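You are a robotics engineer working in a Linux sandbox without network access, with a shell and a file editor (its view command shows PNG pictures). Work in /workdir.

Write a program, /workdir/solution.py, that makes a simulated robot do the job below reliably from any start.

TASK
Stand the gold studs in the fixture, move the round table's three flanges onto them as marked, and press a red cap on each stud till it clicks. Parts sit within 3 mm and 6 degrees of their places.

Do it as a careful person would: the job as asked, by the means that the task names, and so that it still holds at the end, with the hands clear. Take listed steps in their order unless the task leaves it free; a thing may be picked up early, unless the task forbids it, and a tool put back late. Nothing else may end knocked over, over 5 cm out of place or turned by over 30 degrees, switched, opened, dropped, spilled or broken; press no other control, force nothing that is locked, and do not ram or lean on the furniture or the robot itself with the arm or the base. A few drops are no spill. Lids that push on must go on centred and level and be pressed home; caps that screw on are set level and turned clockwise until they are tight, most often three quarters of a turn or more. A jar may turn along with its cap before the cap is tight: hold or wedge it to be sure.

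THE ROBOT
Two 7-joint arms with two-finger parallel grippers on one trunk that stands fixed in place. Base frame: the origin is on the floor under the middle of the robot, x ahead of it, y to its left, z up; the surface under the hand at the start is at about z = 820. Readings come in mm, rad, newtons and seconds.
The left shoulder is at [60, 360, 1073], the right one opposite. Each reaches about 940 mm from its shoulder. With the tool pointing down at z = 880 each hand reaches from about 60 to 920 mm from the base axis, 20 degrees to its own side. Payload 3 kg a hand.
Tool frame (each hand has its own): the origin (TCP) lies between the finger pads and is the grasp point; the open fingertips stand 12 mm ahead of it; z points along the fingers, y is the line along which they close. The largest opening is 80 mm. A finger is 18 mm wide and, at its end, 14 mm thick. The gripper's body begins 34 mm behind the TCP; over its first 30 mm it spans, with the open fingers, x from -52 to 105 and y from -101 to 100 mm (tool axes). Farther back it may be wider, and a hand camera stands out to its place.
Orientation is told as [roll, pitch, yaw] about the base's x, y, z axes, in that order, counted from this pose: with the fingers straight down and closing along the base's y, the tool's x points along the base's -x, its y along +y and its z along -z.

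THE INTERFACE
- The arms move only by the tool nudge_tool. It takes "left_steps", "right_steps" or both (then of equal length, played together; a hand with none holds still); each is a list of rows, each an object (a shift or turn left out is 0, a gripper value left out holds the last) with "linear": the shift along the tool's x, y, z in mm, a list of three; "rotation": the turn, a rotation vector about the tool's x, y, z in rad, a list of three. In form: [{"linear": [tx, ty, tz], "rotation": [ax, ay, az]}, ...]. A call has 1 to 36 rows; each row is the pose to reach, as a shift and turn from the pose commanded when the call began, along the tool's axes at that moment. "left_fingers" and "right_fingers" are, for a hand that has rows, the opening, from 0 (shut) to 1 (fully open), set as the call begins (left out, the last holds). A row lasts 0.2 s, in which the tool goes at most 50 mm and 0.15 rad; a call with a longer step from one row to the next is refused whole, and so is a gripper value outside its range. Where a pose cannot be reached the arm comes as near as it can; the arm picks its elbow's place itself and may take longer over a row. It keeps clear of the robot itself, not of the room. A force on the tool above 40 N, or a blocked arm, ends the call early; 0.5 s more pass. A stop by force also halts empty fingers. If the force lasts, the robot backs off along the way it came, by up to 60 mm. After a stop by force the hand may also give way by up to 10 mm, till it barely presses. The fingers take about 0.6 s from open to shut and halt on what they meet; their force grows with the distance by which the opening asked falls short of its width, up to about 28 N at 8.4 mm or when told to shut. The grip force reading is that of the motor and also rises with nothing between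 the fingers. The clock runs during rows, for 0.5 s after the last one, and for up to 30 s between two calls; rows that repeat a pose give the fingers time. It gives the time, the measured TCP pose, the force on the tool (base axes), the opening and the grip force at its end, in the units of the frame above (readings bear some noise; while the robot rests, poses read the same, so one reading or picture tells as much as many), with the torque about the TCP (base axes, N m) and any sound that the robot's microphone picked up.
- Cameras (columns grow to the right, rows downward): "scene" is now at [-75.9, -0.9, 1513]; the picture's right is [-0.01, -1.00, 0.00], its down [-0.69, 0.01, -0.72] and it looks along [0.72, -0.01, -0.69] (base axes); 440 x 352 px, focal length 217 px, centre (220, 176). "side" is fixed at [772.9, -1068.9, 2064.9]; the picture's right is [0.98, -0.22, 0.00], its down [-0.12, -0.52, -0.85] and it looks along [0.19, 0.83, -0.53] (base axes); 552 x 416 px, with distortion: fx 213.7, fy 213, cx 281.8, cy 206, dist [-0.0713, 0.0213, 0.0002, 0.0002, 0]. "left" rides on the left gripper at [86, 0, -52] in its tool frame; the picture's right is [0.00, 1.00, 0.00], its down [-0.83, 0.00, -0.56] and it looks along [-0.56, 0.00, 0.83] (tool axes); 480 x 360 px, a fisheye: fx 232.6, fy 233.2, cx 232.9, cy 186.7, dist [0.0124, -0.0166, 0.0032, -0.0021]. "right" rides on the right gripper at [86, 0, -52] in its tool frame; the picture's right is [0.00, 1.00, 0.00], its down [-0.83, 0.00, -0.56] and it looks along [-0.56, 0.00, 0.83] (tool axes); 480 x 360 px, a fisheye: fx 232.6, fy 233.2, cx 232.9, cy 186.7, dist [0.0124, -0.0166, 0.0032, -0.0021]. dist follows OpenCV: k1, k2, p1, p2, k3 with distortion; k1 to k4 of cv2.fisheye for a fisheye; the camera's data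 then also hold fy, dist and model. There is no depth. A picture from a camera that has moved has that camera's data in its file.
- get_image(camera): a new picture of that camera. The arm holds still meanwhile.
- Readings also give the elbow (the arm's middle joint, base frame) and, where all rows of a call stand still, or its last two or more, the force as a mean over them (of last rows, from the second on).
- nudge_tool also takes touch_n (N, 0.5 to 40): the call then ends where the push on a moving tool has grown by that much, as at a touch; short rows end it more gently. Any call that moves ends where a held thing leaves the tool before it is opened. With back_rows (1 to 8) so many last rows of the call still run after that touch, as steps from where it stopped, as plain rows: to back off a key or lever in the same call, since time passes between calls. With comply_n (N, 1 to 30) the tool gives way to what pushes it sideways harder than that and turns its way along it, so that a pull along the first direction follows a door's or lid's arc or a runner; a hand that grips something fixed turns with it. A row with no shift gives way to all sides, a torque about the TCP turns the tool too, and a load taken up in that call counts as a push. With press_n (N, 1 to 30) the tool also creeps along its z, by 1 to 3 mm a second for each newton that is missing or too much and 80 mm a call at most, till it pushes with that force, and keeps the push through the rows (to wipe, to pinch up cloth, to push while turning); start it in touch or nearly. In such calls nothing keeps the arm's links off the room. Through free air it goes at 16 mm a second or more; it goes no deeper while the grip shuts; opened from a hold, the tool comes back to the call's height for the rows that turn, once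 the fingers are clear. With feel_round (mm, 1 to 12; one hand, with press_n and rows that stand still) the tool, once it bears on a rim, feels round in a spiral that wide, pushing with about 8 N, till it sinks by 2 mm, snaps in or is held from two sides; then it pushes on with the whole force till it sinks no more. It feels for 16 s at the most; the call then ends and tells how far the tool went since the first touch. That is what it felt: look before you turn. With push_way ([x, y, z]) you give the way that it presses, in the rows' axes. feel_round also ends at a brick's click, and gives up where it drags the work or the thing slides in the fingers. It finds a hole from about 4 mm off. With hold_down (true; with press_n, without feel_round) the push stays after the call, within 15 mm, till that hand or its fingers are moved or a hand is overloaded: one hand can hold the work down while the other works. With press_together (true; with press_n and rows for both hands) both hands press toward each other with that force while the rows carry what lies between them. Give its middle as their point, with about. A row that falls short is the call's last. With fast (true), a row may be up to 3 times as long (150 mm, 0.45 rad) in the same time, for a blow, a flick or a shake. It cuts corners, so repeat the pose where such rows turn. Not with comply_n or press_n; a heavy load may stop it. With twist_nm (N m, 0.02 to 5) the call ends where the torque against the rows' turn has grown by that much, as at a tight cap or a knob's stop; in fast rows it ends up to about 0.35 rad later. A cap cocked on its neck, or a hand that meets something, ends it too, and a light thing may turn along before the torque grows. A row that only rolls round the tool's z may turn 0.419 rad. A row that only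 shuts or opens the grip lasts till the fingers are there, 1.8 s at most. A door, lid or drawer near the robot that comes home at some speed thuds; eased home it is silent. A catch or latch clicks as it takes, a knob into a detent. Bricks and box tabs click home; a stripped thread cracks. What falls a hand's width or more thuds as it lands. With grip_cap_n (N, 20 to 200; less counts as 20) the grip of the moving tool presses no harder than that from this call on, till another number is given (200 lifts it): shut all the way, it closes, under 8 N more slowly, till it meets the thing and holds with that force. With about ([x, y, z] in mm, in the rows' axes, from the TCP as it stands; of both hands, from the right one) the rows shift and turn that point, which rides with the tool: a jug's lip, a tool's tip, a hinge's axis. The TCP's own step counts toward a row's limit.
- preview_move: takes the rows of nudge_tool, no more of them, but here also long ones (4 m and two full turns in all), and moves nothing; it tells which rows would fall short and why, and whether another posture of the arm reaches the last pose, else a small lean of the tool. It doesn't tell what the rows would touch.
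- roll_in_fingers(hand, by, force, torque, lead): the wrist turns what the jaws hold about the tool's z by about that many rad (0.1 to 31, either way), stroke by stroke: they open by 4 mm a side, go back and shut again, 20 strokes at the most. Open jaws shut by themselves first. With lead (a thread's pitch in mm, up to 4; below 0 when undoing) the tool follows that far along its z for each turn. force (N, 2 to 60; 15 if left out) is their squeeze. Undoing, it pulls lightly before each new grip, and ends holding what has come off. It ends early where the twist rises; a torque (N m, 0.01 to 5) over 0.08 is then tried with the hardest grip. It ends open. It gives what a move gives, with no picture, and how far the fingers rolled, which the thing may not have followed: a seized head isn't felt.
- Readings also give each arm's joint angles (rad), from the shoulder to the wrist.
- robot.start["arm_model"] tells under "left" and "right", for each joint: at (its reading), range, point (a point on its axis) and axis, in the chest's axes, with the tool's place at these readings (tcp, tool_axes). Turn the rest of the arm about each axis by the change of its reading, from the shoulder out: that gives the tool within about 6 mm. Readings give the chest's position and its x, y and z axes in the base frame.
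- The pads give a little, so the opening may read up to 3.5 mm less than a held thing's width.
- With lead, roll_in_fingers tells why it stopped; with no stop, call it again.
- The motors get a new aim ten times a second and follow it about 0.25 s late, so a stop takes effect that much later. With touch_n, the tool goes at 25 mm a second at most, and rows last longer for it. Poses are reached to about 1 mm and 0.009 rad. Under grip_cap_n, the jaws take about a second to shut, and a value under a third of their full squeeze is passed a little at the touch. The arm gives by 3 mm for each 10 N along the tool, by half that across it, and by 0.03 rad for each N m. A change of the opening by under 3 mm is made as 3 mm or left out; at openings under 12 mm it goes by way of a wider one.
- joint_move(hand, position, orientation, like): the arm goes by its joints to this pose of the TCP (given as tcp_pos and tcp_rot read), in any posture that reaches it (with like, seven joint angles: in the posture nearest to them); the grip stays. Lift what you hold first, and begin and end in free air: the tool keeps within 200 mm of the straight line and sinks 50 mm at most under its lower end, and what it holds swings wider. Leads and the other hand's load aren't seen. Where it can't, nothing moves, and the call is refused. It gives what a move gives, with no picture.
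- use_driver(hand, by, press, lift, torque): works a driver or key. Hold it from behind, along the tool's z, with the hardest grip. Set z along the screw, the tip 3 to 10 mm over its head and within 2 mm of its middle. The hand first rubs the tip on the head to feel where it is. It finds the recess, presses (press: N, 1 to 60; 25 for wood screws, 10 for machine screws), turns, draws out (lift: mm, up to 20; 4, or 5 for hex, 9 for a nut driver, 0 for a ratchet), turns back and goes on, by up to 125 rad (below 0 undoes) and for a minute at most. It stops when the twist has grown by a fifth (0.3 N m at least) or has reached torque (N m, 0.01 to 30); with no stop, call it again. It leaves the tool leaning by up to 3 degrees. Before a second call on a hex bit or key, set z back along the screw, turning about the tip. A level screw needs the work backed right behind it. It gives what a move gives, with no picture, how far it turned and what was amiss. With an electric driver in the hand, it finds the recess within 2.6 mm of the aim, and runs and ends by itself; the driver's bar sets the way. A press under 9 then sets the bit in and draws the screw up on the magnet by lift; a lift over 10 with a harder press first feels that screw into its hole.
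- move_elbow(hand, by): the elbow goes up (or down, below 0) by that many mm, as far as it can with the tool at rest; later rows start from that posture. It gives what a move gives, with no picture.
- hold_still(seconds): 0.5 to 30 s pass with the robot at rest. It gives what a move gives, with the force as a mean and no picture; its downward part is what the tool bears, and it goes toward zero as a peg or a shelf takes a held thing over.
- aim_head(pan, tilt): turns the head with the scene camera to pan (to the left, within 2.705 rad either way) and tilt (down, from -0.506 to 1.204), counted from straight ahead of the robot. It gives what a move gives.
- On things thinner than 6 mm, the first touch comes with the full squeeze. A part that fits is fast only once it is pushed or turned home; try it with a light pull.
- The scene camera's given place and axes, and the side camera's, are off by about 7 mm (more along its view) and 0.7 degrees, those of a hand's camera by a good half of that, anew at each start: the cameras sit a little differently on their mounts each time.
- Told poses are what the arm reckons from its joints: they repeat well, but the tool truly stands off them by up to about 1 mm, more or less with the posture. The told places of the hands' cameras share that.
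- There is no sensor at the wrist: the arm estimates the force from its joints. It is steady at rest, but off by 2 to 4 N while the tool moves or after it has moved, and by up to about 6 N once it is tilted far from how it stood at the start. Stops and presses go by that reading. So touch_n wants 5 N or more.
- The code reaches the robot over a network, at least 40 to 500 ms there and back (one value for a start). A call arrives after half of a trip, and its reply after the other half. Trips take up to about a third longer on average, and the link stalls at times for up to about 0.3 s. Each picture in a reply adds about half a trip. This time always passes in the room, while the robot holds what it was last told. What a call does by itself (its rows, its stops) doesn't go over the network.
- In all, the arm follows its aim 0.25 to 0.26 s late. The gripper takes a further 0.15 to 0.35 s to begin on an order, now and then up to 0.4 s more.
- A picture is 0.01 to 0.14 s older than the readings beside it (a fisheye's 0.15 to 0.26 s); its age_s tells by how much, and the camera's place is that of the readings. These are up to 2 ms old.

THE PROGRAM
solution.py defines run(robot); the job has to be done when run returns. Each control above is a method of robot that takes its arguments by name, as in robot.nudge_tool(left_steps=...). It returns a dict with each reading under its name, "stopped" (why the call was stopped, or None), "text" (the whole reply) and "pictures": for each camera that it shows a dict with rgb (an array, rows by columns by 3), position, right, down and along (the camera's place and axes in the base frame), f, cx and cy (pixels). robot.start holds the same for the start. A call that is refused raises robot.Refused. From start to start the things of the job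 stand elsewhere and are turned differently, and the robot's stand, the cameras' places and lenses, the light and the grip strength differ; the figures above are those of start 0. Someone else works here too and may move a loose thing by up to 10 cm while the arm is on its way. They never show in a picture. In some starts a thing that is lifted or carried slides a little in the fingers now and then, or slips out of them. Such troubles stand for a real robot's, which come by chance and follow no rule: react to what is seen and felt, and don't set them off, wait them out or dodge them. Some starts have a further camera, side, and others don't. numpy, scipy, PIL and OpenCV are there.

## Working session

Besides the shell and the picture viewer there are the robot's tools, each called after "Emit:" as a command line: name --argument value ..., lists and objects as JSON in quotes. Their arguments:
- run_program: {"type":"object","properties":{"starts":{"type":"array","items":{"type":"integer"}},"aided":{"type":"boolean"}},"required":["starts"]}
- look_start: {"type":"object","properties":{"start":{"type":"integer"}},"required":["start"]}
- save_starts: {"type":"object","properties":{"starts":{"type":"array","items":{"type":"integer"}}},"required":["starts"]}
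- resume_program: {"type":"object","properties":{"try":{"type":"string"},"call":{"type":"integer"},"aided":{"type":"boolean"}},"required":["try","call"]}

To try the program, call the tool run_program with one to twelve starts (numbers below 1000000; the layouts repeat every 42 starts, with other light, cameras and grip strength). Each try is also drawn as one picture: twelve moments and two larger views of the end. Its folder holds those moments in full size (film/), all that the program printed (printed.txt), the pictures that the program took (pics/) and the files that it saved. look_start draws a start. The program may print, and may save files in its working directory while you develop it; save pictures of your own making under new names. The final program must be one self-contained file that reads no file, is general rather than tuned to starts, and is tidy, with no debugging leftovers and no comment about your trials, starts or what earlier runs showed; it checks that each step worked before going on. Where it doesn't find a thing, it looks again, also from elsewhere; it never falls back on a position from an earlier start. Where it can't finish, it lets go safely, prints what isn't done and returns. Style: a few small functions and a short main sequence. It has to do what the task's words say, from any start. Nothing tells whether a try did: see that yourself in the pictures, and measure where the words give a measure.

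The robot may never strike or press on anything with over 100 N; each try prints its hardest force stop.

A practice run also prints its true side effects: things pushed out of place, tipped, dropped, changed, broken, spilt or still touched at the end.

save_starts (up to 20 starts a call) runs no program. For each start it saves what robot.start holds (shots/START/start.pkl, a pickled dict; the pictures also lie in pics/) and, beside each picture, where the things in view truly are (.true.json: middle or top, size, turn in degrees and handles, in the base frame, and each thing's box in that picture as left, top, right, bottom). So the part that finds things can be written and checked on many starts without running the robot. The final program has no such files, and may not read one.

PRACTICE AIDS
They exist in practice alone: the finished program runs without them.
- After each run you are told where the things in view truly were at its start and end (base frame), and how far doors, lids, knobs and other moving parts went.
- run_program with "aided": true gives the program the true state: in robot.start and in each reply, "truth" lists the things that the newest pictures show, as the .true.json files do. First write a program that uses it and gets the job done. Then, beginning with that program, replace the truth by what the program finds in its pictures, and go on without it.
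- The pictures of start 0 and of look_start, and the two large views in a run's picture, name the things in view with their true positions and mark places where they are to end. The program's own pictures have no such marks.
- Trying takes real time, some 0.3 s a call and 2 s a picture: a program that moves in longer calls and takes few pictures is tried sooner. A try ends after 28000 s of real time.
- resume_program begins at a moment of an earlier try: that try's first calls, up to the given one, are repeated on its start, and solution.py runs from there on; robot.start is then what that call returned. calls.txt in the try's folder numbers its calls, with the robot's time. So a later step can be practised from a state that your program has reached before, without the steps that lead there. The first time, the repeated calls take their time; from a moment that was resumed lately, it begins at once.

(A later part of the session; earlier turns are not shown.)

```bash
cd /workdir; cat src/a_geom.py src/b_arm.py src/c_view.py src/d_station.py
```

```text
"""Studded flanges: stand the studs in the fixture, lay the flanges on them, cap the studs.

Lengths are in mm, angles in degrees. A hand's pose is [x, y, z, yaw, pitch, roll]: at pitch 0 the fingers point down
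and the hand's camera looks along the yaw; a positive pitch lifts the camera. The hands never roll, only parts do.
"""
from contextlib import ExitStack, contextmanager, suppress
from itertools import chain, islice, permutations, product

import cv2
import numpy as np
from numpy.linalg import norm
from scipy.spatial.transform import Rotation

BENCH, BAR_TOP, TABLE_TOP, TABLE_RADIUS = 820.0, 836.0, 888.0, 190.0
UP = np.array([0.0, 0.0, 1.0])
CAMERA = np.array([86.4, 0.0, -51.65])
CAMERA_AXES = np.array([[0, 1, 0], [-0.8268, 0, -0.5625], [-0.5625, 0, 0.8268]])


class Trouble(Exception):
    """A step has not worked."""


# ---------------------------------------------------------------- geometry

def wrap(angle):
    return (angle + 180) % 360 - 180


def unit(vectors):
    return vectors / np.maximum(norm(vectors, axis=-1, keepdims=True), 1e-9)


def heading(yaw):
    yaw = np.radians(yaw)
    return np.stack([np.cos(yaw), np.sin(yaw), np.zeros_like(yaw)], -1)


def bearing(vector):
    return np.degrees(np.arctan2(vector[..., 1], vector[..., 0]))


def spin(yaw):
    return np.stack([heading(yaw), heading(yaw + 90), UP], -1)


def pose_at(point, yaw, pitch=0.0, roll=0.0):
    """One pose, or many."""
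    return np.stack(np.broadcast_arrays(*np.asarray(point, float).T, yaw, pitch, roll), -1)


def shifted(pose, shift):
    return pose + pose_at(shift, 0)


def tool_axes(poses):
    """The tool's x, y and z axes, as columns."""
    ahead, left = heading(poses[..., 3]), heading(poses[..., 3] + 90)
    pitch, roll = np.radians(poses[..., 4:5]), np.radians(poses[..., 5:6])
    down = -UP * np.cos(pitch) - ahead * np.sin(pitch)
    return np.stack([UP * np.sin(pitch) - ahead * np.cos(pitch), left * np.cos(roll) + down * np.sin(roll),
                     down * np.cos(roll) - left * np.sin(roll)], -1)


def placed(points, poses):
    """Points that ride with the tool, in the base frame, for one pose or many."""
    return points @ np.swapaxes(tool_axes(poses), -1, -2) + poses[..., None, :3]


def between(start, end, step, turn):
    """Evenly spaced poses after start, up to end."""
    count = max(norm(end[:3] - start[:3]) / step, norm(end[3:] - start[3:]) / turn, 1)
    return np.linspace(start, end, int(np.ceil(count)) + 1)[1:]


def block(x0, x1, y0, y1, top, bottom=700):
    """An upright prism: middle x and y, half sizes, yaw, rounding, bottom, top."""
    return [(x0 + x1) / 2, (y0 + y1) / 2, (x1 - x0) / 2, (y1 - y0) / 2, 0, 0, bottom, top]


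def post(x, y, radius, top, bottom=700):
    return [x, y, 0, 0, 0, radius, bottom, top]


def gap(points, prisms, within=30):
    """The distance from each point to the nearest prism: negative inside, and at most `within`."""
    shape, points = points.shape[:-1], points.reshape(-1, 3).astype(np.float32)
    nearest = np.full(len(points), within, np.float32)
    x, y, z = np.ascontiguousarray(points.T)
    low, high = points.min(0, initial=1e4) - within, points.max(0, initial=-1e4) + within
    for px, py, hx, hy, yaw, radius, bottom, top in np.asarray(prisms, np.float32):
        cos, sin = np.cos(np.radians(yaw)), np.sin(np.radians(yaw))
        wide, deep = abs(cos) * hx + abs(sin) * hy + radius, abs(sin) * hx + abs(cos) * hy + radius
        if top < low[2] or px + wide < low[0] or px - wide > high[0] or py + deep < low[1] or py - deep > high[1]:
            continue
        near = np.flatnonzero((z < top + within) & (abs(x - px) < wide + within) & (abs(y - py) < deep + within))
        dx, dy = x[near] - px, y[near] - py
        u, v = abs(dx * cos + dy * sin) - hx, abs(dy * cos - dx * sin) - hy
        side = np.hypot(np.maximum(u, 0), np.maximum(v, 0)) + np.minimum(np.maximum(u, v), 0) - radius
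        over = np.maximum(bottom - z[near], z[near] - top)
        distance = np.hypot(np.maximum(side, 0), np.maximum(over, 0)) + np.minimum(np.maximum(side, over), 0)
        nearest[near] = np.minimum(nearest[near], distance)
    return nearest.reshape(shape)


def widened(prisms, margin):
    """Prisms that are wider by the margin; one below zero also makes them lower."""
    return prisms + [0, 0, 0, 0, 0, margin, 0, min(margin, 0)]


def combinations(*choices):
    """Every combination of the choices, as one array for each of them."""
    return [grid.ravel() for grid in np.meshgrid(*choices, indexing="ij")]


def box_skin(xs, ys, zs, spacing):
    """Points all over a box."""
    grid = np.array(list(product(*(np.linspace(a, b, int(np.ceil((b - a) / spacing)) + 1) for a, b in (xs, ys, zs)))))
    return grid[((grid == grid.min(0)) | (grid == grid.max(0))).any(1)]


def ring(radius, count=24):
    return radius * heading(np.arange(count) * 360 / count)


def finger_skin():
    """The finger on the +y side, with the hand shut."""
    slices = []
    for z in (12.5, 8, 3, -3, -8, -13, -18, -23, -29):
        half = np.interp(-z, [3, 29], [9, 10.5])
        slices.append(box_skin((-half, half), (0, np.interp(-z, [3, 23], [14, 25])), (z, z), 6.5))
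    return np.vstack(slices)


FINGER = finger_skin()
HAND_BODY = np.vstack([
    *(box_skin((-x, x), (-y, y), (z, z), spacing) for x, y, z, spacing in (
        (16.5, 60, -34, 11), (14, 86, -34, 10), (10, 101, -36, 10), (17, 101, -39, 17), (19.5, 102, -45, 13))),
    *(box_skin((x, x), (-102, 102), (-100, -58), 15) for x in (-28, 28)), box_skin((-52, -30), (-14, 14), (-75, -45.5), 11),
    box_skin((30, 70), (-12, 12), (-80, -58), 14), box_skin((76, 106), (-16, 16), (-85, -48), 12.5),
    ring(48) - 110 * UP, ring(55) - 150 * UP])


def hand_skin(opening):
    finger = FINGER + [0, opening / 2, 0]
    return np.vstack([finger, finger * [1, -1, 1], HAND_BODY])


def room(skin, poses, prisms, within=8):
    """For each pose: how far the skin keeps from the prisms."""
    return gap(placed(skin, poses), prisms, within).min(-1, initial=within)


def clear(skin, poses, prisms, margin=1.0):
    """Which of the poses keep the skin farther than the margin from the prisms."""
    free = np.ones(len(poses), bool)
    for some in (skin[::29], skin[3::6], skin):
        if free.any():
            free[free] = room(some, poses[free], prisms, margin + 1) > margin
    return free


def distinct(path):
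    return path[:1] + [b for a, b in zip(path, path[1:]) if norm(a - b) > 0.1]


def trace(path, step=6.0, turn=4.0):
    """Poses close together along a path, without its first one."""
    return np.vstack([between(a, b, step, turn) for a, b in zip(path, path[1:])])


# ---------------------------------------------------------------- arms

class Arm:
    """One arm with its hand and camera."""

    def __init__(self, robot, side):
        self.robot, self.side, self.sign = robot, side, 1 if side == "left" else -1
        self.shoulder = np.array([60.0, 360.0 * self.sign, 1073.0])
        self.rest = pose_at([400, 480 * self.sign, 1080], 0)
        self.mount, self.bias, self.casts = np.zeros(6), np.zeros(3), []
        self.opening, self.held, self.grip = 80.0, None, None
        self.note(robot.start, self.rest)

    @property
    def parked(self):
        return self.at(self.rest)

    def note(self, reply, expected):
        """Takes the readings; the yaw is counted on, so that it tells how far the wrist is wound."""
        self.axes = Rotation.from_euler("xyz", reply[self.side + "_tcp_rot"]).as_matrix() * [-1, 1, -1]
        yaw = expected[3] + wrap(bearing(self.axes[:, 1]) - 90 - expected[3])
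        pitch = np.degrees(np.arctan2(self.axes[2, 0], -self.axes[2, 2]))
        self.pose = pose_at(reply[self.side + "_tcp_pos"] + self.bias, yaw, pitch)
        self.width = reply[self.side + "_grip_width"]
        return reply

    def rows(self, poses):
        turns = Rotation.from_matrix(self.axes.T @ tool_axes(poses)).as_rotvec()
        for before, turn in zip(turns, turns[1:]):
            if norm(turn - before) > np.pi:
                turn -= 2 * np.pi * unit(turn)
        shifts = (poses[:, :3] - self.pose[:3]) @ self.axes
        return {self.side + "_steps": [{"linear": s.tolist(), "rotation": t.tolist()} for s, t in zip(shifts, turns)]}

    def nudge(self, poses, **options):
        reply = self.robot.nudge_tool(**self.rows(poses), **options)
        return self.note(reply, (self.pose + poses[-1]) / 2)

    def check_load(self):
        """Keeps track of what the hand holds; raises Trouble if that is gone."""
        if self.held:
            self.held.pose = self.carried(self.pose)
            if self.width < 4:
                raise Trouble(f"a {self.held.kind} has slipped out")

    def at(self, pose):
        return norm(self.pose[:3] - pose[:3]) < 4 and norm(self.pose[3:] - pose[3:]) < 2.5

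    def move(self, *goals):
        """Goes straight from goal to goal; raises Trouble if it is stopped, falls short or loses what it holds."""
        poses = trace([self.pose, *np.repeat(goals, 2, 0)[:-1]], 26 if self.held and self.held.kind not in FLANGES else 45, 7.5)
        for some in np.array_split(poses, len(poses) // 23 + 1):
            stopped = self.nudge(some)["stopped"]
            self.check_load()
            if not stopped and not self.at(some[-1]) and norm(self.pose - some[-1]) < 25:
                stopped = self.nudge(between(self.pose, some[-1], 5, 2))["stopped"]
            if stopped or not self.at(some[-1]):
                raise Trouble(f"the {self.side} hand did not get there ({stopped or 'out of reach'})")

    def feel(self, goal, step=4.0, force=7):
        """Goes slowly toward the goal, and tries again after an early touch; tells whether it was held up."""
        for _ in range(2):
            self.nudge(between(self.pose, goal, max(step, norm(goal[:3] - self.pose[:3]) / 35), 3), touch_n=force)
            self.check_load()
            if norm(goal[:3] - self.pose[:3]) < 7:
                return False
        return True

    @contextmanager
    def visit(self, goal, **options):
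        """Feels its way to the goal, and in the end comes back the same way, whatever has happened."""
        start = self.pose
        try:
            yield self.feel(goal, **options)
        finally:
            for _ in range(2):
                if not self.nudge(between(self.pose, start, 12, 5))["stopped"]:
                    break
        self.check_load()

    def press(self, force, rows=4, **options):
        return self.nudge(np.tile(self.pose, (rows, 1)), press_n=force, **options)

    def fingers(self, opening):
        self.opening = opening
        self.nudge(self.pose[None], **{self.side + "_fingers": opening / 80})

    def look(self):
        self.note(self.robot.hold_still(seconds=0.5), self.pose)
        return View(self.robot.get_image(camera=self.side)["pictures"][self.side], self)

    def can_follow(self, path):
        try:
            return "every row is in reach" in self.robot.preview_move(**self.rows(trace([self.pose, *path], 200, 25)))["text"]
        except self.robot.Refused:
            return False

    def wound(self, poses):
        """The same poses, with each yaw counted from the middle of the wrist's range."""
        middle = bearing(poses[..., :3] - self.shoulder) - 45 * self.sign
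        return pose_at(poses[..., :3], middle + wrap(poses[..., 3] - middle), poses[..., 4])

    def strain(self, poses):
        """How awkward poses are for this arm: 0 is easy, and from 100 on they are out of reach."""
        tool = tool_axes(poses)[..., 2]
        hub = poses[..., :3] - 207 * tool - self.shoulder
        outward = heading(bearing(hub))
        forward = np.sum(tool * outward, -1)
        wrist = hub - 88 * unit(outward - tool * forward[..., None])
        reach = norm(wrist, axis=-1)
        forearm = np.arcsin(wrist[..., 2] / reach) - np.arccos(np.minimum((reach ** 2 + 47624) / (785.6 * reach), 1))
        bend = np.degrees(forearm - np.arctan2(tool[..., 2], forward)) - 12
        twist = wrap(self.sign * (poses[..., 3] - bearing(hub)) + 45)
        excess = np.maximum([reach - 670, 340 - reach, 15 - bend, abs(twist) - 130, -self.sign * hub[..., 1] - 590], 0)
        return np.tensordot([2, 1, 2, 3, 1.5], excess, 1)

    def take(self, part):
        """Notes how the part sits in the hand."""
        offset = (part.centre - self.pose[:3]) @ self.axes * [1, part.flat, 1]
        self.held, part.pressed, self.grip = part, False, pose_at(offset, *(part.pose[3:] - self.pose[3:]))

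    def carried(self, poses):
        """The held part's poses for poses of the hand."""
        yaw, pitch, roll = (poses[..., 3:] + self.grip[3:]).T
        return pose_at(placed(self.grip[None, :3], poses)[..., 0, :], yaw, wrap(pitch), roll)

    def load(self):
        """Points on what the hand holds, in the tool's frame."""
        if not self.held:
            return np.zeros((0, 3))
        return (placed(SKINS[self.held.kind], self.carried(self.pose)) - self.pose[:3]) @ tool_axes(self.pose)


# ---------------------------------------------------------------- pictures

def colour_map(rgb, grey, colour):
    """How much each pixel has of a colour."""
    smooth = cv2.GaussianBlur((rgb / grey).astype(np.float32), (0, 0), 0.6)
    if colour in ("light", "dark"):
        return smooth.mean(2) * (1 if colour == "light" else -1)
    red, green, blue = np.moveaxis(smooth, 2, 0) / (smooth.max(2) + 0.35)
    warm, yellow = red - green, green - blue
    if colour == "steel":
        return np.clip(14 * (blue - red), -0.7, 1.3)
    return np.clip({"gold": np.minimum(3.5 * yellow + 7 * np.minimum(warm, 0), 5.5 * yellow - 4 * warm),
                    "red": 2.4 * warm - 5 * abs(yellow),
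                    "warm": 3.2 * (red - blue),
                    "ruddy": warm / np.maximum(red - blue, 0.1),
                    "green": 5 * (green - np.maximum(red, blue)),
                    "blue": 3.5 * (blue - red)}[colour], 0, 1)


def first_hits(eye, rays, prisms):
    """How far each ray goes before it meets a prism; these are plain blocks and posts."""
    depth = np.full(len(rays), 3000, np.float32)
    for x, y, half_x, half_y, yaw, radius, bottom, top in prisms:
        start = ((eye - [x, y, (bottom + top) / 2]) @ spin(yaw)).astype(np.float32)
        way = (rays @ spin(yaw) + 1e-7).T.astype(np.float32)
        middle = -start[:, None] / way
        half = np.float32([[half_x + radius], [half_y + radius], [(top - bottom) / 2]]) / abs(way)
        if radius:
            level = way[0] ** 2 + way[1] ** 2
            middle[0] = -(start[:2] @ way[:2]) / level
            half[0] = np.sqrt(np.maximum(middle[0] ** 2 - (start[:2] @ start[:2] - radius ** 2) / level, 0))
        enters, leaves = (middle - half).max(0), (middle + half).min(0)
        depth = np.where((0 < enters) & (enters < leaves), np.minimum(depth, enters), depth)
    return depth


class View:
    """A picture from a hand's fisheye camera."""

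    def __init__(self, picture, arm):
        self.tcp, self.tool, self.width = arm.pose[:3], arm.axes, arm.width
        self.focal, self.middle = np.array([picture["f"], picture["fy"]]), np.array([picture["cx"], picture["cy"]])
        self.lens = np.r_[picture["dist"][::-1], 1]
        self.rgb, self.depth, self.prisms, self.maps = picture["rgb"], None, None, {}
        self.remount(arm.mount)
        grey = np.median(cv2.blur(self.rgb.astype(np.float32), (2, 2))[self.free], 0)
        arm.casts.append(grey / grey.mean())
        usual = np.median(arm.casts, 0)
        self.grey = grey.mean() * np.clip(arm.casts[-1], usual - 0.02, usual + 0.02)

    def remount(self, mount):
        """Corrects the camera's nominal place by a shift and a turn in its own axes."""
        self.eye = self.tcp + self.tool @ (CAMERA + mount[:3] @ CAMERA_AXES)
        self.axes = Rotation.from_rotvec(mount[3:]).as_matrix().T @ CAMERA_AXES @ self.tool.T
        free = np.zeros(self.rgb.shape[:2], np.uint8)
        cv2.circle(free, tuple(map(int, self.middle)), int(1.06 * self.focal[0]), 1, -1)
        finger, levels = FINGER + [0, self.width / 2, 0], np.unique(FINGER[:, 2])
        for piece, pair in product((finger, finger * [1, -1, 1]), zip(levels, levels[1:])):
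            self.cover(free, piece[np.isin(piece[:, 2], pair)] @ self.tool.T + self.tcp)
        palm = self.project(box_skin((21, 21), (-150, 150), (-37, -37), 10) @ self.tool.T + self.tcp)
        cv2.fillPoly(free, [np.vstack([palm, palm[::-1] + [0, 200]]).astype(np.int32)], 0)
        self.free = cv2.erode(free, np.ones((3, 3), np.uint8), borderValue=0) > 0

    def furnish(self, prisms):
        """Works out how far each pixel sees; it is 0 where the hand or the lens's rim is in the way."""
        height, width = self.free.shape
        pixels = np.mgrid[0.5:height:2, 0.5:width:2][::-1].reshape(2, -1).T
        depth = first_hits(self.eye, self.rays(pixels), prisms).reshape(height // 2, width // 2)
        self.depth, self.prisms = cv2.resize(depth, (width, height)) * self.free, prisms
        return self

    def cover(self, mask, points, value=0):
        cv2.fillConvexPoly(mask, cv2.convexHull(self.project(points).round().astype(np.int32)), value)

    def project(self, points):
        local = (points - self.eye) @ self.axes.T
        aside = np.maximum(np.hypot(local[..., 0], local[..., 1]), 1e-9)
        angle = np.minimum(np.arctan2(aside, local[..., 2]), 1.5)
        return self.middle + self.focal * local[..., :2] * (angle * np.polyval(self.lens, angle ** 2) / aside)[..., None]

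    def rays(self, pixels):
        flat = (pixels - self.middle) / self.focal
        angle = bent = np.minimum(norm(flat, axis=-1, keepdims=True), 1.5)
        for _ in range(5):
            angle = bent / np.polyval(self.lens, angle ** 2)
        return np.concatenate([unit(flat) * np.sin(angle), np.cos(angle)], -1) @ self.axes

    def map(self, colour):
        if colour not in self.maps:
            self.maps[colour] = colour_map(self.rgb, self.grey, colour)
        return self.maps[colour]

    def sample(self, colour, points, hiding=True):
        """The colour at points in space; not a number where they are hidden."""
        pixels = self.project(points).reshape(len(points), -1, 2).astype(np.float32)
        values = cv2.remap(self.map(colour), pixels, None, cv2.INTER_LINEAR, borderValue=np.nan)
        if hiding:
            depth = cv2.remap(self.depth, pixels, None, cv2.INTER_NEAREST)
            values[norm(points - self.eye, axis=-1).reshape(depth.shape) > depth + 7] = np.nan
        return values.reshape(points.shape[:-1])

    def edge_shifts(self, colour, points, normals, reach):
        """For outline points: how many pixels along their normals the colour falls most steeply, and by how much."""
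        pixel = norm(points - self.eye, axis=1) / self.focal[0]
        steps = np.arange(-reach - 1.5, reach + 1.6, 0.5)
        profile = self.sample(colour, points[:, None] + (pixel[:, None] * steps)[..., None] * normals[:, None], False)
        falls = np.nan_to_num(profile[:, :-4] - profile[:, 4:])
        best = 1 + np.argmax(falls[:, 1:-1] * (1 - 0.4 * (steps[3:-3] / reach) ** 2), 1)
        before, fall, after = (falls[np.arange(len(best)), best + k] for k in (-1, 0, 1))
        fraction = np.clip((after - before) / (2 * np.maximum(2 * fall - before - after, 1e-6)), -1, 1)
        return steps[best + 2] + 0.5 * fraction, fall

    def blobs(self, colour, parts):
        """The patches of a colour that the parts do not explain: where each one's ray ends, and its area in mm²."""
        unexplained = np.ones(self.free.shape, np.uint8)
        for part in sorted(parts, key=lambda part: not part.flat):
            if not part.flat or (part.shade([self], colour, flange_outline(-5)) > 0.3).any():
                self.cover(unexplained, part.points())
            if part.flat:
                self.cover(unexplained, placed(ring(20), part.pose), 1)
        mask = (self.map(colour) > 0.6) & (0 < self.depth) & (self.depth < 450)
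        _, _, sizes, middles = cv2.connectedComponentsWithStats(mask & cv2.erode(unexplained, np.ones((5, 5), np.uint8)))
        for size, (u, v) in zip(sizes[1:, cv2.CC_STAT_AREA], middles[1:]):
            depth = self.depth[round(v), round(u)]
            if size > 10 and depth > 0:
                yield self.eye + depth * self.rays(np.array([u, v])), size * (depth / self.focal[0]) ** 2


# ---------------------------------------------------------------- the station, measured from the round table's axis

FIXTURE_X, LANE_X, SEATS_Y = -240.0, -345.0, (150.0, 25.0, -100.0)
LANDMARKS = [("light", -277.4, -262.2, y - 37.3, y + 37.3, 824.4) for y in SEATS_Y] + [
    ("dark", -140.6, -119.6, -294.5, -205.5, 860.5), ("light", -275.0, -195.0, -501.0, -337.0, 828.0)]
BAR = ("light", -261.1, -218.9, -161.2, 211.4, BAR_TOP)
PAD = np.array([[9.5, 1.5, 8.7], [9.5, 8.8, 8.7], [9.5, 8.8, -5.4], [-9.5, 8.8, -5.4], [-9.5, 1.5, -5.4]])
FURNITURE = [
    block(-510, 2000, -2000, 2000, BENCH),
    post(0, 0, TABLE_RADIUS, TABLE_TOP, 876), post(0, 0, 72, 876), block(-90, 90, -90, 90, 830),        # round table
    *(post(x, y, 6.5, 839) for x, y in product((-78, 78), repeat=2)),
    post(0, 0, 30, 891.5, 880), *([*(spin(turn) @ [x, y, 0])[:2], 14, 4, turn + 57 * np.sign(y * (128 - x)), 0, 880, 891]
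                                  for turn, x, y in product(range(0, 360, 90), (100, 156), (-38, 38))),
    [130, -130, 42, 11, -45, 0, 906, 917], post(109, -109, 9, 975, 902), post(156, -156, 25, 990),       # its sensor
    [135, -135, 35, 8, -45, 0, 915, 995],
    block(-278, -205, -161, 211, 824), block(-261, -219, -161, 211, BAR_TOP),                           # fixture
    block(-227.5, -112.5, -311, -188.5, 860), post(-184, -284, 13, 871), post(-184, -223, 14, 868),     # control box
    [-184, -223, 15.5, 4, 45, 0, 700, 886], block(-145, -124, -329, -170, 823), block(-216, -194, -329, -170, 823),
    [-81, -237, 32, 3.5, 4, 0, 700, 824], [0, -227, 51, 4, 10, 0, 700, 824],                            # its cable
    post(-105, -405, 45, 870), block(-275, -195, -501, -337, 828),                                      # cup, plate
    block(-19, 200, -470, -280, 856), block(8, 60, -456, -382, 865), block(55, 200, -465, -285, 869),   # scale
    block(-90, -20, -620, -475, 830), block(-95, -50, -730, -640, 850),                                 # bolts, gauge
    block(-135, -55, -885, -765, 858), block(0, 200, -900, -520, 1150),                                 # test rig
]
FIXED = len(FURNITURE) + 1      # with the trays


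class Station:
    """Where the station stands, and where the trays begin in it (x and y)."""

    def __init__(self, origin, yaw):
        self.origin, self.yaw, self.trays = origin, yaw, (-300, 215)

    def point(self, *local):
        return self.origin + np.stack(np.broadcast_arrays(*local), -1) @ spin(self.yaw).T

    def local(self, points):
        return (points - self.origin) @ spin(self.yaw)

    def prisms(self):
        prisms = np.array(FURNITURE + [block(self.trays[0], 200, self.trays[1], 520, 865)], float)
        prisms[:, :2] = self.point(prisms[:, 0], prisms[:, 1], 0)[:, :2]
        prisms[:, 4] += self.yaw
        return prisms


def spot_station(view):
    """Searches a picture for the landmarks together: the best match's score, and the station that it gives."""
    best = (0, None)
    for yaw in range(-12, 13, 2):
        score = 0
        for colour, x0, x1, y0, y1, z in LANDMARKS:
            pattern = np.pad(np.ones((round((x1 - x0) / 2.5), round((y1 - y0) / 2.5)), np.float32), [(2, 2), (5, 5)])
            xs = 500 + (x0 + x1) / 2 + 2.5 * (np.arange(240 + len(pattern)) - (len(pattern) - 1) / 2)
            ys = -250 + (y0 + y1) / 2 + 2.5 * (np.arange(380 + len(pattern.T)) - (len(pattern.T) - 1) / 2)
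            plan = np.nan_to_num(abs(view.sample(colour, Station(np.zeros(3), yaw).point(xs[:, None], ys, z))), nan=1)
            plan[::2, ::2] += 0.1
            score = score + cv2.matchTemplate(plan, pattern, cv2.TM_CCOEFF_NORMED) * (1 if colour == "light" else -1)
        row, column = np.unravel_index(score.argmax(), score.shape)
        if score.max() / len(LANDMARKS) > best[0]:
            best = score.max() / len(LANDMARKS), Station(spin(yaw) @ [500 + 2.5 * row, -250 + 2.5 * column, 0], yaw)
    return best


def outline(corners, eye):
    """Points along a line through the corners, and the normals to their right as the eye sees them."""
    sides = [(np.linspace(a, b, int(norm(b - a) / 10) + 6)[1:-1], b - a) for a, b in zip(corners, corners[1:])]
    return np.vstack([points for points, _ in sides]), np.vstack([unit(np.cross(way, eye - points)) for points, way in sides])


def edge_rows(view, colour, points, normals, reach, station=None):
    """One equation for each edge point: how the mount and the station move it, its offset in pixels, and a weight."""
    shifts, falls = view.edge_shifts(colour, points, normals, reach)
    rows = np.c_[-normals @ view.axes.T, -np.cross(points - view.eye, normals) @ view.axes.T, np.zeros((len(points), 3))]
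    if station:
        rows[:, 6:] = np.c_[normals[:, :2], np.radians(np.cross(points - station.origin, normals)[:, 2])]
    return np.c_[rows * view.focal[0] / norm(points - view.eye, axis=1, keepdims=True), shifts, np.clip(falls / 0.25, 0, 1)]


def pad_rows(view, reach):
    pad = PAD + [0, view.width / 2, 0]
    return np.vstack([edge_rows(view, "dark", *outline(corners @ view.tool.T + view.tcp, view.eye), reach)
                      for corners in (pad[::-1], pad * [1, -1, 1])]) * ([1] * 10 + [5])


def landmark_rows(view, station, reach):
    found = [np.zeros((0, 11))]
    for colour, x0, x1, y0, y1, z in LANDMARKS + [BAR]:
        points, normals = outline(station.point(np.r_[x0, x1, x1, x0, x0], np.r_[y0, y0, y1, y1, y0], z), view.eye)
        seen = np.isfinite(view.sample(colour, points)) & (norm(points - view.eye, axis=1) < 350)
        if seen.any():
            found.append(edge_rows(view, colour, points[seen], normals[seen], reach, station))
    return np.vstack(found)


def robust_step(found, stiffness, offset):
    """Least squares that lets outliers go; each unknown is also tied, by its stiffness, to where it began."""
    rows, shifts, weights, step = found[:, :9], found[:, 9], found[:, 10], np.zeros(9)
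    for scale in (4, 2, 1, 1):
        trust = weights / (1 + ((rows @ step - shifts) / scale) ** 2)
        step = np.linalg.solve((rows.T * trust) @ rows + np.diag(stiffness), (rows.T * trust) @ shifts - stiffness * offset)
    return step


def calibrate(arm, views, station):
    """Fits the camera's mount and the station's place to the finger pads and the landmarks.

    Gives the station as this arm sees it, and the share of the edge points that agree."""
    for pads, marks in zip((18, 9, 4, 3, 3, 3, 3, 3, 3, 3, 2, 2), (0, 0, 0, 14, 12, 10, 8, 6, 4, 3, 2, 2)):
        found = [pad_rows(view, pads) for view in views]
        found += [landmark_rows(view.furnish(station.prisms()) if marks in (14, 4) else view, station, marks)
                  for view in views if marks]
        found = np.vstack(found)
        step = robust_step(found, np.repeat([0.1, 1e5 if 0 < marks < 9 else 1e8, 0.01], 3), np.r_[arm.mount, 0, 0, 0])
        arm.mount, station = arm.mount + step[:6], Station(station.origin + [*step[6:8], 0], station.yaw + step[8])
        for view in views:
            view.remount(arm.mount)
    return station, np.mean((abs(found[:, 9]) < 1) & (found[:, 10] > 0.3))
```

```bash
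cd /workdir; cat src/e_parts.py src/f_cell.py src/g_look.py
```

```text
# ---------------------------------------------------------------- parts

def rod(radius, ends, levels):
    return np.vstack([ring(radius, 10) @ spin(18.0 * level) + z * UP for level, z in enumerate(np.linspace(*ends, levels))])


def flange_outline(offset):
    """Points round a flange and round its middle hole, moved out of the metal by the offset."""
    normals = heading(np.r_[0:61.1:30.5, 61.1, 61.1, 61.1, 61.1, 75.5])
    quarter = np.array([[46.0, 0, 0]]) * np.r_[1, 1, 1, 0.75, 0.5, 0.25, 0, 0][:, None]
    quarter = quarter + normals * (35.5 + offset - quarter[:, :1] * 22.5 / 46)
    quarters = [quarter * [x, y, 1] for x, y in product((1, -1), repeat=2)]
    return np.vstack(quarters + [ring(22.5 - offset, 16)])


COLOURS = {"stud": "gold", "cap": "red", "brass": "warm", "copper": "warm", "blue": "blue", "rake": "steel"}
FLANGES = ("brass", "copper", "blue")
PLATE = np.vstack([flange_outline(0) + 3 * UP, flange_outline(0) - 3 * UP])
SKINS = {"stud": np.vstack([rod(9, (15.5, 18.5), 2), rod(5, (-18.5, 10), 5)]), "cap": rod(7, (-12, 12), 4),
         "rake": np.vstack([PLATE] + [rod(5, (-31, -8), 4) + [x, 0, 0] for x in (-46, 46)]), **dict.fromkeys(FLANGES, PLATE)}
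DIAMETER, LYING = {"stud": 10, "cap": 14}, {"stud": -97, "cap": -90}
POSTURES = {kind: ((0, [0]), (pitch, range(0, 360, 20))) for kind, pitch in LYING.items()}
OFFSETS = np.array([-1.1, -3.0, 1.1, 3.0])
ROUND_OUTLINES = {      # along the axis, radius, and angle round the axis, counted from across the line of sight
    "stud": np.array([*product((-16, -10, -4, 2, 8), [5], (0, 180)), *product([-18.5], [4.6], (-50, -90, -130)),
                      *product([18.5], [9], range(10, 171, 26)), *product([15.5], [9], (-12, -38, -142, -168))]),
    "cap": np.array([*product((-10, -5, 0, 5, 10), [7], (0, 180)), *product([12], [7], range(30, 151, 30)),
                     *product([-12], [7], range(-150, -29, 30))])}


def flat_outlines(kind, poses, eye):
    """Points just inside and just outside the outline of a flange; only the rake's top face shows its colour."""
    points = placed(flange_outline(0), poses)
    normals = placed(flange_outline(1), poses) - points
    faces = np.sign(np.sum(normals * (points - eye), -1, keepdims=True) + 1e6 * (kind == "rake"))
    points = points - 3 * faces * tool_axes(poses)[:, None, :, 2]
    return np.concatenate([points + offset * normals for offset in OFFSETS], 1)


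def round_outlines(kind, poses, eye):
    """Points just inside and just outside the outline that a round part shows to the eye."""
    along, radius, angle = ROUND_OUTLINES[kind].T[..., None]
    axis, sight = tool_axes(poses)[:, None, :, 2], unit(poses[:, None, :3] - eye)
    across = unit(np.cross(axis, sight))
    upward, sideways = np.cross(sight, across) * np.sin(np.radians(angle)), across * np.cos(np.radians(angle))
    rim = np.cross(axis, across) * np.sign(np.sum(axis * sight, -1, keepdims=True)) * np.sin(np.radians(angle))
    points = poses[:, None, :3] + along * axis + radius * (sideways + rim)
    points[..., 2] = np.maximum(points[..., 2], BAR_TOP * (poses[:, 2:3] > BAR_TOP + 12))       # a pocket hides a stud's foot
    return np.concatenate([points + offset * (sideways + upward) for offset in OFFSETS], 1)


class Part:
    """A loose part, with a pose like a hand's: it stands at pitch 0, and lying, its foot points along the yaw."""

    def __init__(self, kind, pose):
        self.kind, self.pose, self.flat = kind, pose, kind not in POSTURES
        self.glimpsed = self.pressed = False

    @property
    def centre(self):
        return self.pose[:3]

    @property
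    def lying(self):
        return 45 < abs(self.pose[4]) < 135

    @property
    def standing(self):
        return abs(self.pose[4]) <= 45

    @property
    def leaning(self):
        return self.flat and norm(self.pose[4:]) > 3

    def points(self):
        return placed(SKINS[self.kind], self.pose)

    def prisms(self):
        (x, y, z, yaw), top = self.pose[:4], self.points()[:, 2].max()
        if self.flat:
            studs = [post(*tip[:2], 5, tip[2]) for tip in placed(np.array([[-46, 0, -31], [46, 0, -31]]), self.pose)]
            plate = [[x, y, half, 0, yaw, radius, z - 15, placed(PLATE, self.pose)[:, 2].max()]
                     for half, radius in ((0, 35.5), (25, 25), (46, 13))]
            return plate + studs * (self.kind == "rake")
        if self.kind == "cap":
            return [[x, y, 12, 7, yaw, 0, 700, top] if self.lying else post(x, y, 7, top)]
        if self.lying:
            return [[x, y, 18.5, 5, yaw, 0, 700, z + 6], [*placed(17 * UP[None], self.pose)[0, :2], 2, 9, yaw, 0, 700, top]]
        return [post(x, y, 9, z - 15), post(x, y, 5, top)]

    def contrast(self, view, poses):
        """For each pose and outline point: how much more of the part's colour is inside than outside."""
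        points = (flat_outlines if self.flat else round_outlines)(self.kind, poses, view.eye)
        inside, outside = np.split(view.sample(COLOURS[self.kind], points), 2, 1)
        if self.kind == "rake":     # steel has little colour, so a step in brightness counts too
            within, without = np.split(view.sample("light", points), 2, 1)
            inside = inside + np.minimum(3 * abs(within - without) / (within + without + 0.1), 0.5)
        return inside - outside

    def choose(self, views, poses):
        """Takes the pose that matches best, of those that are not sunk into the bench."""
        poses = poses[placed(SKINS[self.kind][::3], poses)[..., 2].min(1) > BENCH - 1.5]
        scores = sum(np.nan_to_num(self.contrast(view, poses) - 0.2).mean(1) for view in views)
        self.pose = poses[np.argmax(scores)]
        return scores.max()

    def fit(self, views, free=False):
        """Moves the pose to the best match nearby; only a free fit changes the height and the slope."""
        steps = [3, 3, 3 * free, 4 if self.flat else 12 * self.lying, 5 * free * (self.lying or self.leaning), 5 * free * self.leaning]
        moves = np.array(list(product(*([0, -step, step] if step else [0] for step in steps))))
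        for scale in (1, 1, 0.5, 0.5, 0.25, 0.25, 0.12, 0.12, 0.06):
            score = self.choose(views, self.pose + scale * moves)
        return score

    def land(self, views):
        """Lowers a part that seems to float over the bench along a line of sight, if it matches about as well there."""
        drops = np.arange(0, 15, 0.5)
        drop = drops[np.argmin(gap(self.points() - drops[:, None, None] * UP, widened(views[0].prisms, 2), 1).min(1) > 0.2)]
        if drop > 2 and self.points()[:, 2].min() - drop < BAR_TOP - 5:
            floating, score = self.pose, self.choose(views, self.pose[None])
            sights = self.centre - [view.eye for view in views]
            self.choose(views, shifted(self.pose, drop * sights / -sights[:, 2:]))
            if self.fit(views) < 0.85 * score:
                self.pose = floating

    def lean(self, views):
        """Lets a flat part lean on something, if it matches clearly better so."""
        self.pose = pose_at(self.centre, self.pose[3])
        score, level = self.fit(views, True), self.pose
        if self.support(views)[1] < 0.8:
            *shift, turn, slope, way = combinations((0, -7, 7), (0, -7, 7), (0, -9, 9), (0, -12, 12), (10, 22, 35), range(0, 360, 30))
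            self.choose(views[:3], level + pose_at(np.transpose(shift), turn, *(slope * heading(way).T[:2])))
            if self.fit(views, True) < score + 0.06 * len(views) or norm(self.pose[4:]) < 6.5:
                self.pose = level

    def settle(self, views):
        """A part that seems to be all but at rest on the bench or on the round table is taken to be so."""
        if self.flat and len(views) > 1:
            self.lean(views)
        if self.leaning:
            return
        self.land(views)
        resting = pose_at(self.centre, self.pose[3], LYING[self.kind] if self.lying else self.pose[4] * (not self.flat))
        resting[2] += BENCH - placed(SKINS[self.kind], resting)[:, 2].min()
        if self.flat and self.centre[2] > 880:
            resting[2] = np.clip(self.centre[2], TABLE_TOP + 3.5, TABLE_TOP + 6)
        propped = not self.flat and room(SKINS[self.kind], resting, views[0].prisms[1:]) < -1.5
        if abs(resting[2] - self.pose[2]) < (5 if self.flat else 2.2) and not propped:
            self.pose = resting
            self.fit(views)

    def shade(self, views, colour, points):
        """The colour at points of the part, given in its own frame, in all the views that show them."""
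        values = np.hstack([view.sample(colour, placed(points, self.pose)) for view in views])
        return values[np.isfinite(values)]

    def orient(self, view):
        """Turns a cap's pose end for end if a close view shows its dark bore at the other end than its foot."""
        facing = tool_axes(self.pose)[:, 2] @ unit(view.eye - self.centre)
        end = self.shade([view], "light", np.vstack([ring(4, 12), ring(2, 8)]) + 12 * np.sign(facing) * UP)
        if self.kind == "cap" and abs(facing) > 0.72 and norm(view.eye - self.centre) < 150 and len(end) > 15:
            if (np.percentile(end, 10) < 0.6 * np.percentile(end, 90)) != (facing > 0):
                self.pose = pose_at(self.centre, self.pose[3] + 180, -180 - self.pose[4] if self.lying else 180 - self.pose[4])

    def support(self, views):
        """How much of the part is in sight, summed over the views, and how well that much matches."""
        contrast = np.hstack([self.contrast(view, self.pose[None])[0] for view in views])
        seen = np.isfinite(contrast)
        return seen.mean() * len(views), contrast[seen].sum() / max(seen.sum(), 1)

    def shows_in(self, views):
        seen, match = self.support(views)
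        if seen < 0.35 or match < (0.53 if self.kind == "rake" else 0.4):
            return False
        if COLOURS[self.kind] == "warm":
            return (np.percentile(self.shade(views, "ruddy", flange_outline(-5)), 75) > 0.42) == (self.kind == "copper")
        return True


def grid(reach, step):
    return np.array([[x, y, 0] for x, y in product(np.arange(-reach, reach + 1, step), repeat=2)])


def best_views(views, kind, centre):
    """The nearest views that show the place; flat parts must not be seen too much from the side."""
    flat = kind not in POSTURES
    views = [view for view in views if np.isfinite(view.sample("light", centre + ring(30 if flat else 8))).mean() > 0.4
             and norm(view.eye - centre) < 450 and unit(view.eye - centre)[2] > 0.42 * flat]
    return sorted(views, key=lambda view: norm(view.eye - centre))[:4]


def best_part(kind, views, centres):
    """The part of this kind, about one of the centres, that matches the views best."""
    found = []
    for pitch, yaws in POSTURES.get(kind, [(0, range(0, 180, 10))]):
        part = Part(kind, None)
        part.choose(views[:3], np.vstack([pose_at(centres, yaw, pitch) for yaw in yaws]))
        found.append((part.fit(views, free=len(views) > 1), part))
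    part = max(found, key=lambda pair: pair[0])[1]
    part.settle(views)
    return part


def discover(kind, views, known, allowed):
    """The parts of a kind that the views show, besides the known ones, at allowed places; the surest come first."""
    found, flat = [], kind not in POSTURES
    for view in views:
        for spot, area in view.blobs(COLOURS[kind], known + found):
            back = (view.eye - spot) / (view.eye - spot)[2]
            near = best_views(views, kind, spot + 7 * back)
            if area < (500 if flat else 40) or not allowed(kind, spot) or not near:
                continue
            rises = [4, 18] if flat else [1, 7, 13, 19, 25]
            part = best_part(kind, near, np.vstack([spot + rise * back + (grid(30, 6) if flat else grid(8, 4)) for rise in rises]))
            if part.shows_in(near) and allowed(kind, part.centre) and all(
                    norm(part.centre - other.centre) > (30 if other.flat and flat else 10) for other in known + found):
                part.glimpsed = part.support([view for view in near if norm(view.eye - spot) < 300] or near[:1])[0] < 1.5
                found.append(part)
    return sorted(found, key=lambda part: -np.prod(part.support(best_views(views, kind, part.centre) or views)))


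# ---------------------------------------------------------------- moving about

class Cell:
    """The robot, and what it knows of its surroundings."""

    def __init__(self, robot):
        self.robot = robot
        self.arms = self.left, self.right = Arm(robot, "left"), Arm(robot, "right")
        self.station, self.seats, self.parts = None, {}, []
        self.rake, self.rake_home, self.pushes = None, None, []
        self.focus, self.inspected, self.setbacks, self.chance = None, None, 0, np.random.default_rng(0)

    def all(self, *kinds):
        return [part for part in self.parts if part.kind in kinds]

    def obstacles(self, *ignored):
        return np.vstack([self.station.prisms()] + [part.prisms() for part in self.parts if part not in ignored])

    def leg(self, arm, start, end):
        """The two ends of the lowest way, between two poses or above them, that keeps the hand and its load clear."""
        skin, prisms = np.vstack([hand_skin(arm.width), arm.load()]), self.obstacles()
        ways = [[start, end]] + [[pose_at([*start[:2], z], *start[3:]), pose_at([*end[:2], z], *end[3:])]
                                 for z in max(start[2], end[2]) + np.arange(0, 400, 12)]
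        for way in ways:
            if room(skin, between(*way, 14, 7), prisms, 13).min() > 12:
                return way
        raise Trouble("there is no free way")

    def detour(self, start, end):
        """Two places by which a load keeps over the open bench, where it is easily picked up if it slips out."""
        if norm(self.station.local(start)[:2]) < TABLE_RADIUS and start[2] > TABLE_TOP + 30:
            return start, self.station.point(LANE_X, 0, end[2])
        lane = self.station.point(LANE_X, np.arange(-940, 240, 40), min(start[2], end[2]))
        places, prisms = np.vstack([start, end, lane]), self.obstacles()[1:]
        prisms[:, 6] = BENCH
        nearness = 70 - gap(np.linspace(places, places[:, None], 15) * [1, 1, 0] + (BENCH + 40) * UP, prisms, 70).clip(0)
        risks = norm(places - places[:, None], axis=-1) * (400 + np.mean(nearness ** 2, 0))
        totals = risks[0][:, None] + risks + risks[1] + 0.01 * np.tri(len(places))
        return places[list(np.unravel_index(totals.argmin(), totals.shape))]

    def routes(self, arm, goal):
        """Routes to the goal: a detour for a load, the direct one, and one that turns the hand where the arm is at ease."""
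        easy = arm.shoulder + 520 * heading(bearing(goal[:3] - arm.shoulder)) - 70 * UP
        for places in [self.detour(arm.pose[:3], goal[:3])] * bool(arm.held) + [[], [easy, easy]]:
            stops = distinct([arm.pose, *(pose_at(place, *end[3:]) for place, end in zip(places, (arm.pose, goal))), goal])
            corners = [pose for start, end in zip(stops, stops[1:]) for pose in self.leg(arm, start, end)]
            yield distinct([arm.pose, *corners, goal])[1:] or [goal]

    def park(self, arm):
        """Puts the empty hand up out of the way, with the arm in its easy posture."""
        if not arm.parked:
            raised = shifted(arm.pose, max(1010 - arm.pose[2], 0) * UP)
            uncrossed = shifted(raised, [0, arm.sign * max(-150 - arm.sign * raised[1], 0), 0])
            arm.nudge(trace([arm.pose, raised, uncrossed], 40, 7))
            like = [-0.35, -0.6, 0, 2.55, 0, 1.15, -0.35]
            arm.note(self.robot.joint_move(hand=arm.side, position=arm.rest[:3].tolist(), orientation=[0, 0, 0], like=like),
                     arm.rest)

    def try_travel(self, arm, path):
        """Goes to the start of the path if the arm can get there and follow it."""
        self.park(self.right if arm is self.left else self.left)
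        for route in self.routes(arm, path[0]):
            if arm.can_follow([*route, *path[1:]]):
                arm.move(*route)
                return True
        return False

    def ranked(self, arms, poses, costs):
        """Arm, pose and the pose's number, from the easiest on; after setbacks the order is stirred."""
        options = []
        for arm in arms:
            wound, strain = arm.wound(poses), arm.strain(poses)
            totals = costs + strain + 0.04 * abs(wound[:, 3] - arm.pose[3]) + 15 * arm.parked
            totals += self.chance.normal(0, 3 * self.setbacks, len(poses))
            options += [(totals[k], arm, wound[k], k) for k in np.flatnonzero(strain < 100)]
        return [option[1:] for option in sorted(options, key=lambda option: option[0])]

    def begin(self, options):
        """Travels to the first of the options (arm, path, ...) that the arm can follow, and gives it; else None."""
        refused = []
        for option in options:
            arm, path = option[:2]
            if not any(other is arm and norm((path[-1] - pose) / [5, 5, 5, 1, 0.7, 1]) < 18 for other, pose in refused):
                if self.try_travel(arm, path):
                    return option
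                refused.append((arm, path[-1]))
            if len(refused) > 10:
                break
        return None


# ---------------------------------------------------------------- looking

NEEDED = {"brass": 1, "copper": 1, "blue": 1, "stud": 6, "cap": 6}
HEIGHTS = {"stud": 851.0, "cap": 860.0, **dict.fromkeys(FLANGES, 839.0)}
WORK_AREA = ((-515, -275, -900, 515), (-275, -100, -760, 515), (-100, -20, -630, 220), (-20, 130, -280, 220))
SURVEY = {      # place in the station, yaw, elevation and distance of each picture
    "left": [(-250, 30, 830, 75, 55, 200), (-230, 20, 840, 0, 68, 200), (-30, 80, 895, 20, 60, 200),
             (-30, -80, 895, -30, 60, 200), (-110, 0, 895, -170, 85, 200), (-235, -120, 840, -90, 58, 200),
             (-150, 5, 830, -2, 30, 215), (-143, -46, 830, 18, 30, 215), (-124, -84, 830, 34, 30, 215)],
    "right": [(-240, -270, 830, 0, 65, 220), (-105, -270, 830, 90, 75, 230), (-110, -330, 830, 175, 72, 220),
              (-160, -520, 830, 175, 72, 220), (-240, -500, 830, 0, 65, 220), (-170, -420, 830, -70, 65, 230)]}


def look(cell, arm):
    return arm.look().furnish(cell.station.prisms())


def look_at(cell, arms, target, yaw=None, elevation=55, distance=190, earlier=()):
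    """A picture of the target from about the given direction, away from the earlier views; None if there is none."""
    turn, slope, pitch = combinations(np.arange(-180, 180, 30), np.unique([elevation, 22, 32, 45, 65]), np.arange(-30, 46, 15))
    yaws = turn + (yaw or 0)
    ways = UP * np.sin(np.radians(slope))[:, None] - heading(yaws) * np.cos(np.radians(slope))[:, None]
    poses = pose_at(target + distance * ways, yaws, pitch)
    poses[:, :3] -= tool_axes(poses) @ CAMERA
    good = (slope - pitch >= 40) & (slope - pitch <= 88) & (first_hits(target, ways, widened(cell.station.prisms(), 3)) > distance)
    for view in earlier:
        good &= ways @ unit(view.eye - target) < 0.9
    good[good] = clear(hand_skin(max(arm.width for arm in arms)), poses[good], cell.obstacles(), 8)
    costs = 2 * abs(slope - elevation) + 0.5 * abs(pitch) + abs(turn) * (yaw is not None)
    option = cell.begin((arm, [pose]) for arm, pose, _ in cell.ranked(arms, poses[good], costs[good]))
    return option and look(cell, option[0])


def allowed(station, kind, point):
    """Whether a part of the job can be there; spare parts and brass fittings lie elsewhere."""
    x, y, z = station.local(point)
    if np.hypot(x, y) < TABLE_RADIUS and z > 880:
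        return kind in FLANGES
    return (z < 895 and any(x0 < x < x1 and y0 < y < y1 for x0, x1, y0, y1 in WORK_AREA)
            and (x < station.trays[0] + 10 or y < station.trays[1] + 10) and gap(point, station.prisms()[:-1]) > -4)


def review(cell, views):
    """Brings what is known of the parts up to date with the views."""
    for part in cell.all(*NEEDED):
        near = [view for view in best_views(views, part.kind, part.centre) if norm(view.eye - part.centre) < 270]
        if near and not covered(cell, part) and part.support(near)[0] > 0.7:
            part.fit(near, free=len(near) > 1)
            part.settle(near)
            if part.glimpsed or not part.shows_in(near):
                cell.parts.remove(part)
    for kind in lacking(cell):
        found = list(seated(cell, kind, views))
        found += discover(kind, views, cell.parts + found, lambda *place: allowed(cell.station, *place))
        cell.parts += found[:NEEDED[kind] - len(cell.all(kind))]


def places(cell, kind):
    """Where the middles of the parts of a kind are to end."""
    ys = [cell.seats[kind]] if kind in FLANGES else [y + end for y in SEATS_Y for end in (46, -46)]
    return cell.station.point(FIXTURE_X, np.array(ys), HEIGHTS[kind])


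def seated(cell, kind, views):
    """The parts of a kind that the views show at their places in the fixture, besides the known ones."""
    for place in places(cell, kind):
        part, near = Part(kind, pose_at(place, cell.station.yaw + 90)), best_views(views, kind, place)
        if len(near) > 1 and all(norm(place - other.centre) > 20 for other in cell.all(kind)):
            part.fit(near, free=True)
            if part.shows_in(near) and norm(part.centre - place) < 6:
                yield part


def covered(cell, part):
    """Whether a stud has a flange or a cap on it."""
    return part.kind == "stud" and any(
        other.centre[2] > BAR_TOP and norm(other.centre[:2] - part.centre[:2]) < (50 if other.flat else 5)
        for other in cell.all("cap", *FLANGES))


def lacking(cell):
    return [kind for kind, count in NEEDED.items() if len(cell.all(kind)) < count]


def look_round(cell, target, count=2):
    views = []
    for _ in range(count):
        views += filter(None, [look_at(cell, cell.arms, target, earlier=views)])
    review(cell, views)
    return views


def take_pictures(cell, arm):
    views = [look_at(cell, [arm], cell.station.point(x, y, z), *direction) for x, y, z, *direction in SURVEY[arm.side]]
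    return [view for view in views if view]


def find_station(cell):
    """Finds the station roughly, from high above; also gives the picture."""
    cell.park(cell.right)
    for x, y in ((480, 180), (560, 60), (480, 300), (420, 60)):
        cell.left.move(pose_at([x, y, 1150], 0))
        view = cell.left.look().furnish([block(-2000, 2000, -2000, 2000, BENCH)])
        score, station = spot_station(view)
        if score > 0.35:
            return station, view
    raise Trouble("the fixture was not found")


def lettering(word):
    """A word as it looks on a label, at two pixels a millimetre."""
    ink = cv2.putText(np.zeros((80, 400), np.uint8), word.upper(), (10, 60), cv2.FONT_HERSHEY_SIMPLEX, 2, 255, 7)
    x, y, width, height = cv2.boundingRect(ink)
    ink = cv2.resize(ink[y:y + height, x:x + width], (20 * len(word), 21), interpolation=cv2.INTER_AREA)
    return cv2.GaussianBlur(np.pad(-ink.astype(np.float32), [(0, 0), (66 - 10 * len(word),) * 2]), (0, 0), 1)


def read_labels(station, views):
    """Which flange each seat of the fixture is marked for: the seat's y for each kind."""
    scores = {}
    for y, kind in product(SEATS_Y, FLANGES):
        label = station.point(np.arange(-262, -277, -0.5)[:, None], y + np.arange(36, -36, -0.5), 824.4)
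        plans = (view.sample("light", label) for view in views)
        scores[kind, y] = max((cv2.matchTemplate(plan, lettering(kind), cv2.TM_CCOEFF_NORMED).max()
                               for plan in plans if np.isfinite(plan).all()), default=0)
    return dict(max((list(zip(FLANGES, ys)) for ys in permutations(SEATS_Y)), key=lambda pairs: sum(map(scores.get, pairs))))


def measure_trays(station, view):
    """The green tray stands a little differently each time."""
    x, y = combinations(np.arange(-360, -150, 3), np.arange(180, 360, 3))
    green = view.sample("green", station.point(x, y, 826)[None], hiding=False)[0] > 0.5
    if green.sum() > 300:
        station.trays = np.percentile(x[green], 1) - 8, max(np.percentile(y[green], 1) - 4, 214)


def survey(cell):
    """Measures the station and both cameras, reads the labels, and finds the parts."""
    (cell.station, overview), views = find_station(cell), []
    for arm in cell.arms:
        pictures, station = take_pictures(cell, arm), cell.station
        for _ in range(3):
            station, share = calibrate(arm, pictures, station)
            if share > 0.75:
                break
        else:
            raise Trouble("the station was not made out")
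        if arm is cell.left:
            cell.station = station
        arm.bias = cell.station.point(-220, -300, 0) - station.point(-220, -300, 0)
        arm.pose[:3] += arm.bias
        for view in pictures:
            view.tcp = view.tcp + arm.bias
            view.remount(arm.mount)
        views += [view.furnish(cell.station.prisms()) for view in pictures]
    overview.remount(cell.left.mount)
    measure_trays(cell.station, overview)
    cell.seats = read_labels(cell.station, views)
    review(cell, views)
    search(cell, views)


def unseen(cell, place, views):
    """Whether a lacking part could be at the place without showing well in any of the views."""
    return any(allowed(cell.station, kind, place) and all(norm(view.eye - place) > 250 for view in best_views(views, kind, place))
               for kind in lacking(cell))


def search(cell, views=()):
    """Looks for lacking parts at the places that the views do not show well, the nearest first."""
    x, y = combinations(np.arange(-490, 130, 25), np.arange(-890, 515, 25))
    floor = cell.station.point(x, y, 843 - 14 * (abs(x - FIXTURE_X) > 25))
    top = cell.station.point(*ring(115, 8)[:, :2].T, TABLE_TOP + 6)
    places = np.vstack([top, floor[gap(floor, cell.station.prisms()) > 0]])
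    likely = cell.station.point(-180, -150, 830) if cell.focus is None else cell.focus
    while lacking(cell):
        places = [place for place in places if unseen(cell, place, views)]
        if not places:
            raise Trouble(f"not all parts were found ({', '.join(lacking(cell))})")
        nearest = min(places, key=lambda place: norm(place - likely))
        places, views = [place for place in places if norm(place - nearest) > 30], look_round(cell, nearest)


def take_stock(cell):
    """Finds the lacking parts, and has a good look at those that were only glimpsed."""
    search(cell)
    for centre in [part.centre for part in cell.parts if part.glimpsed]:
        look_round(cell, centre, 3)
    for part in cell.parts:
        part.glimpsed = False
    search(cell)
```

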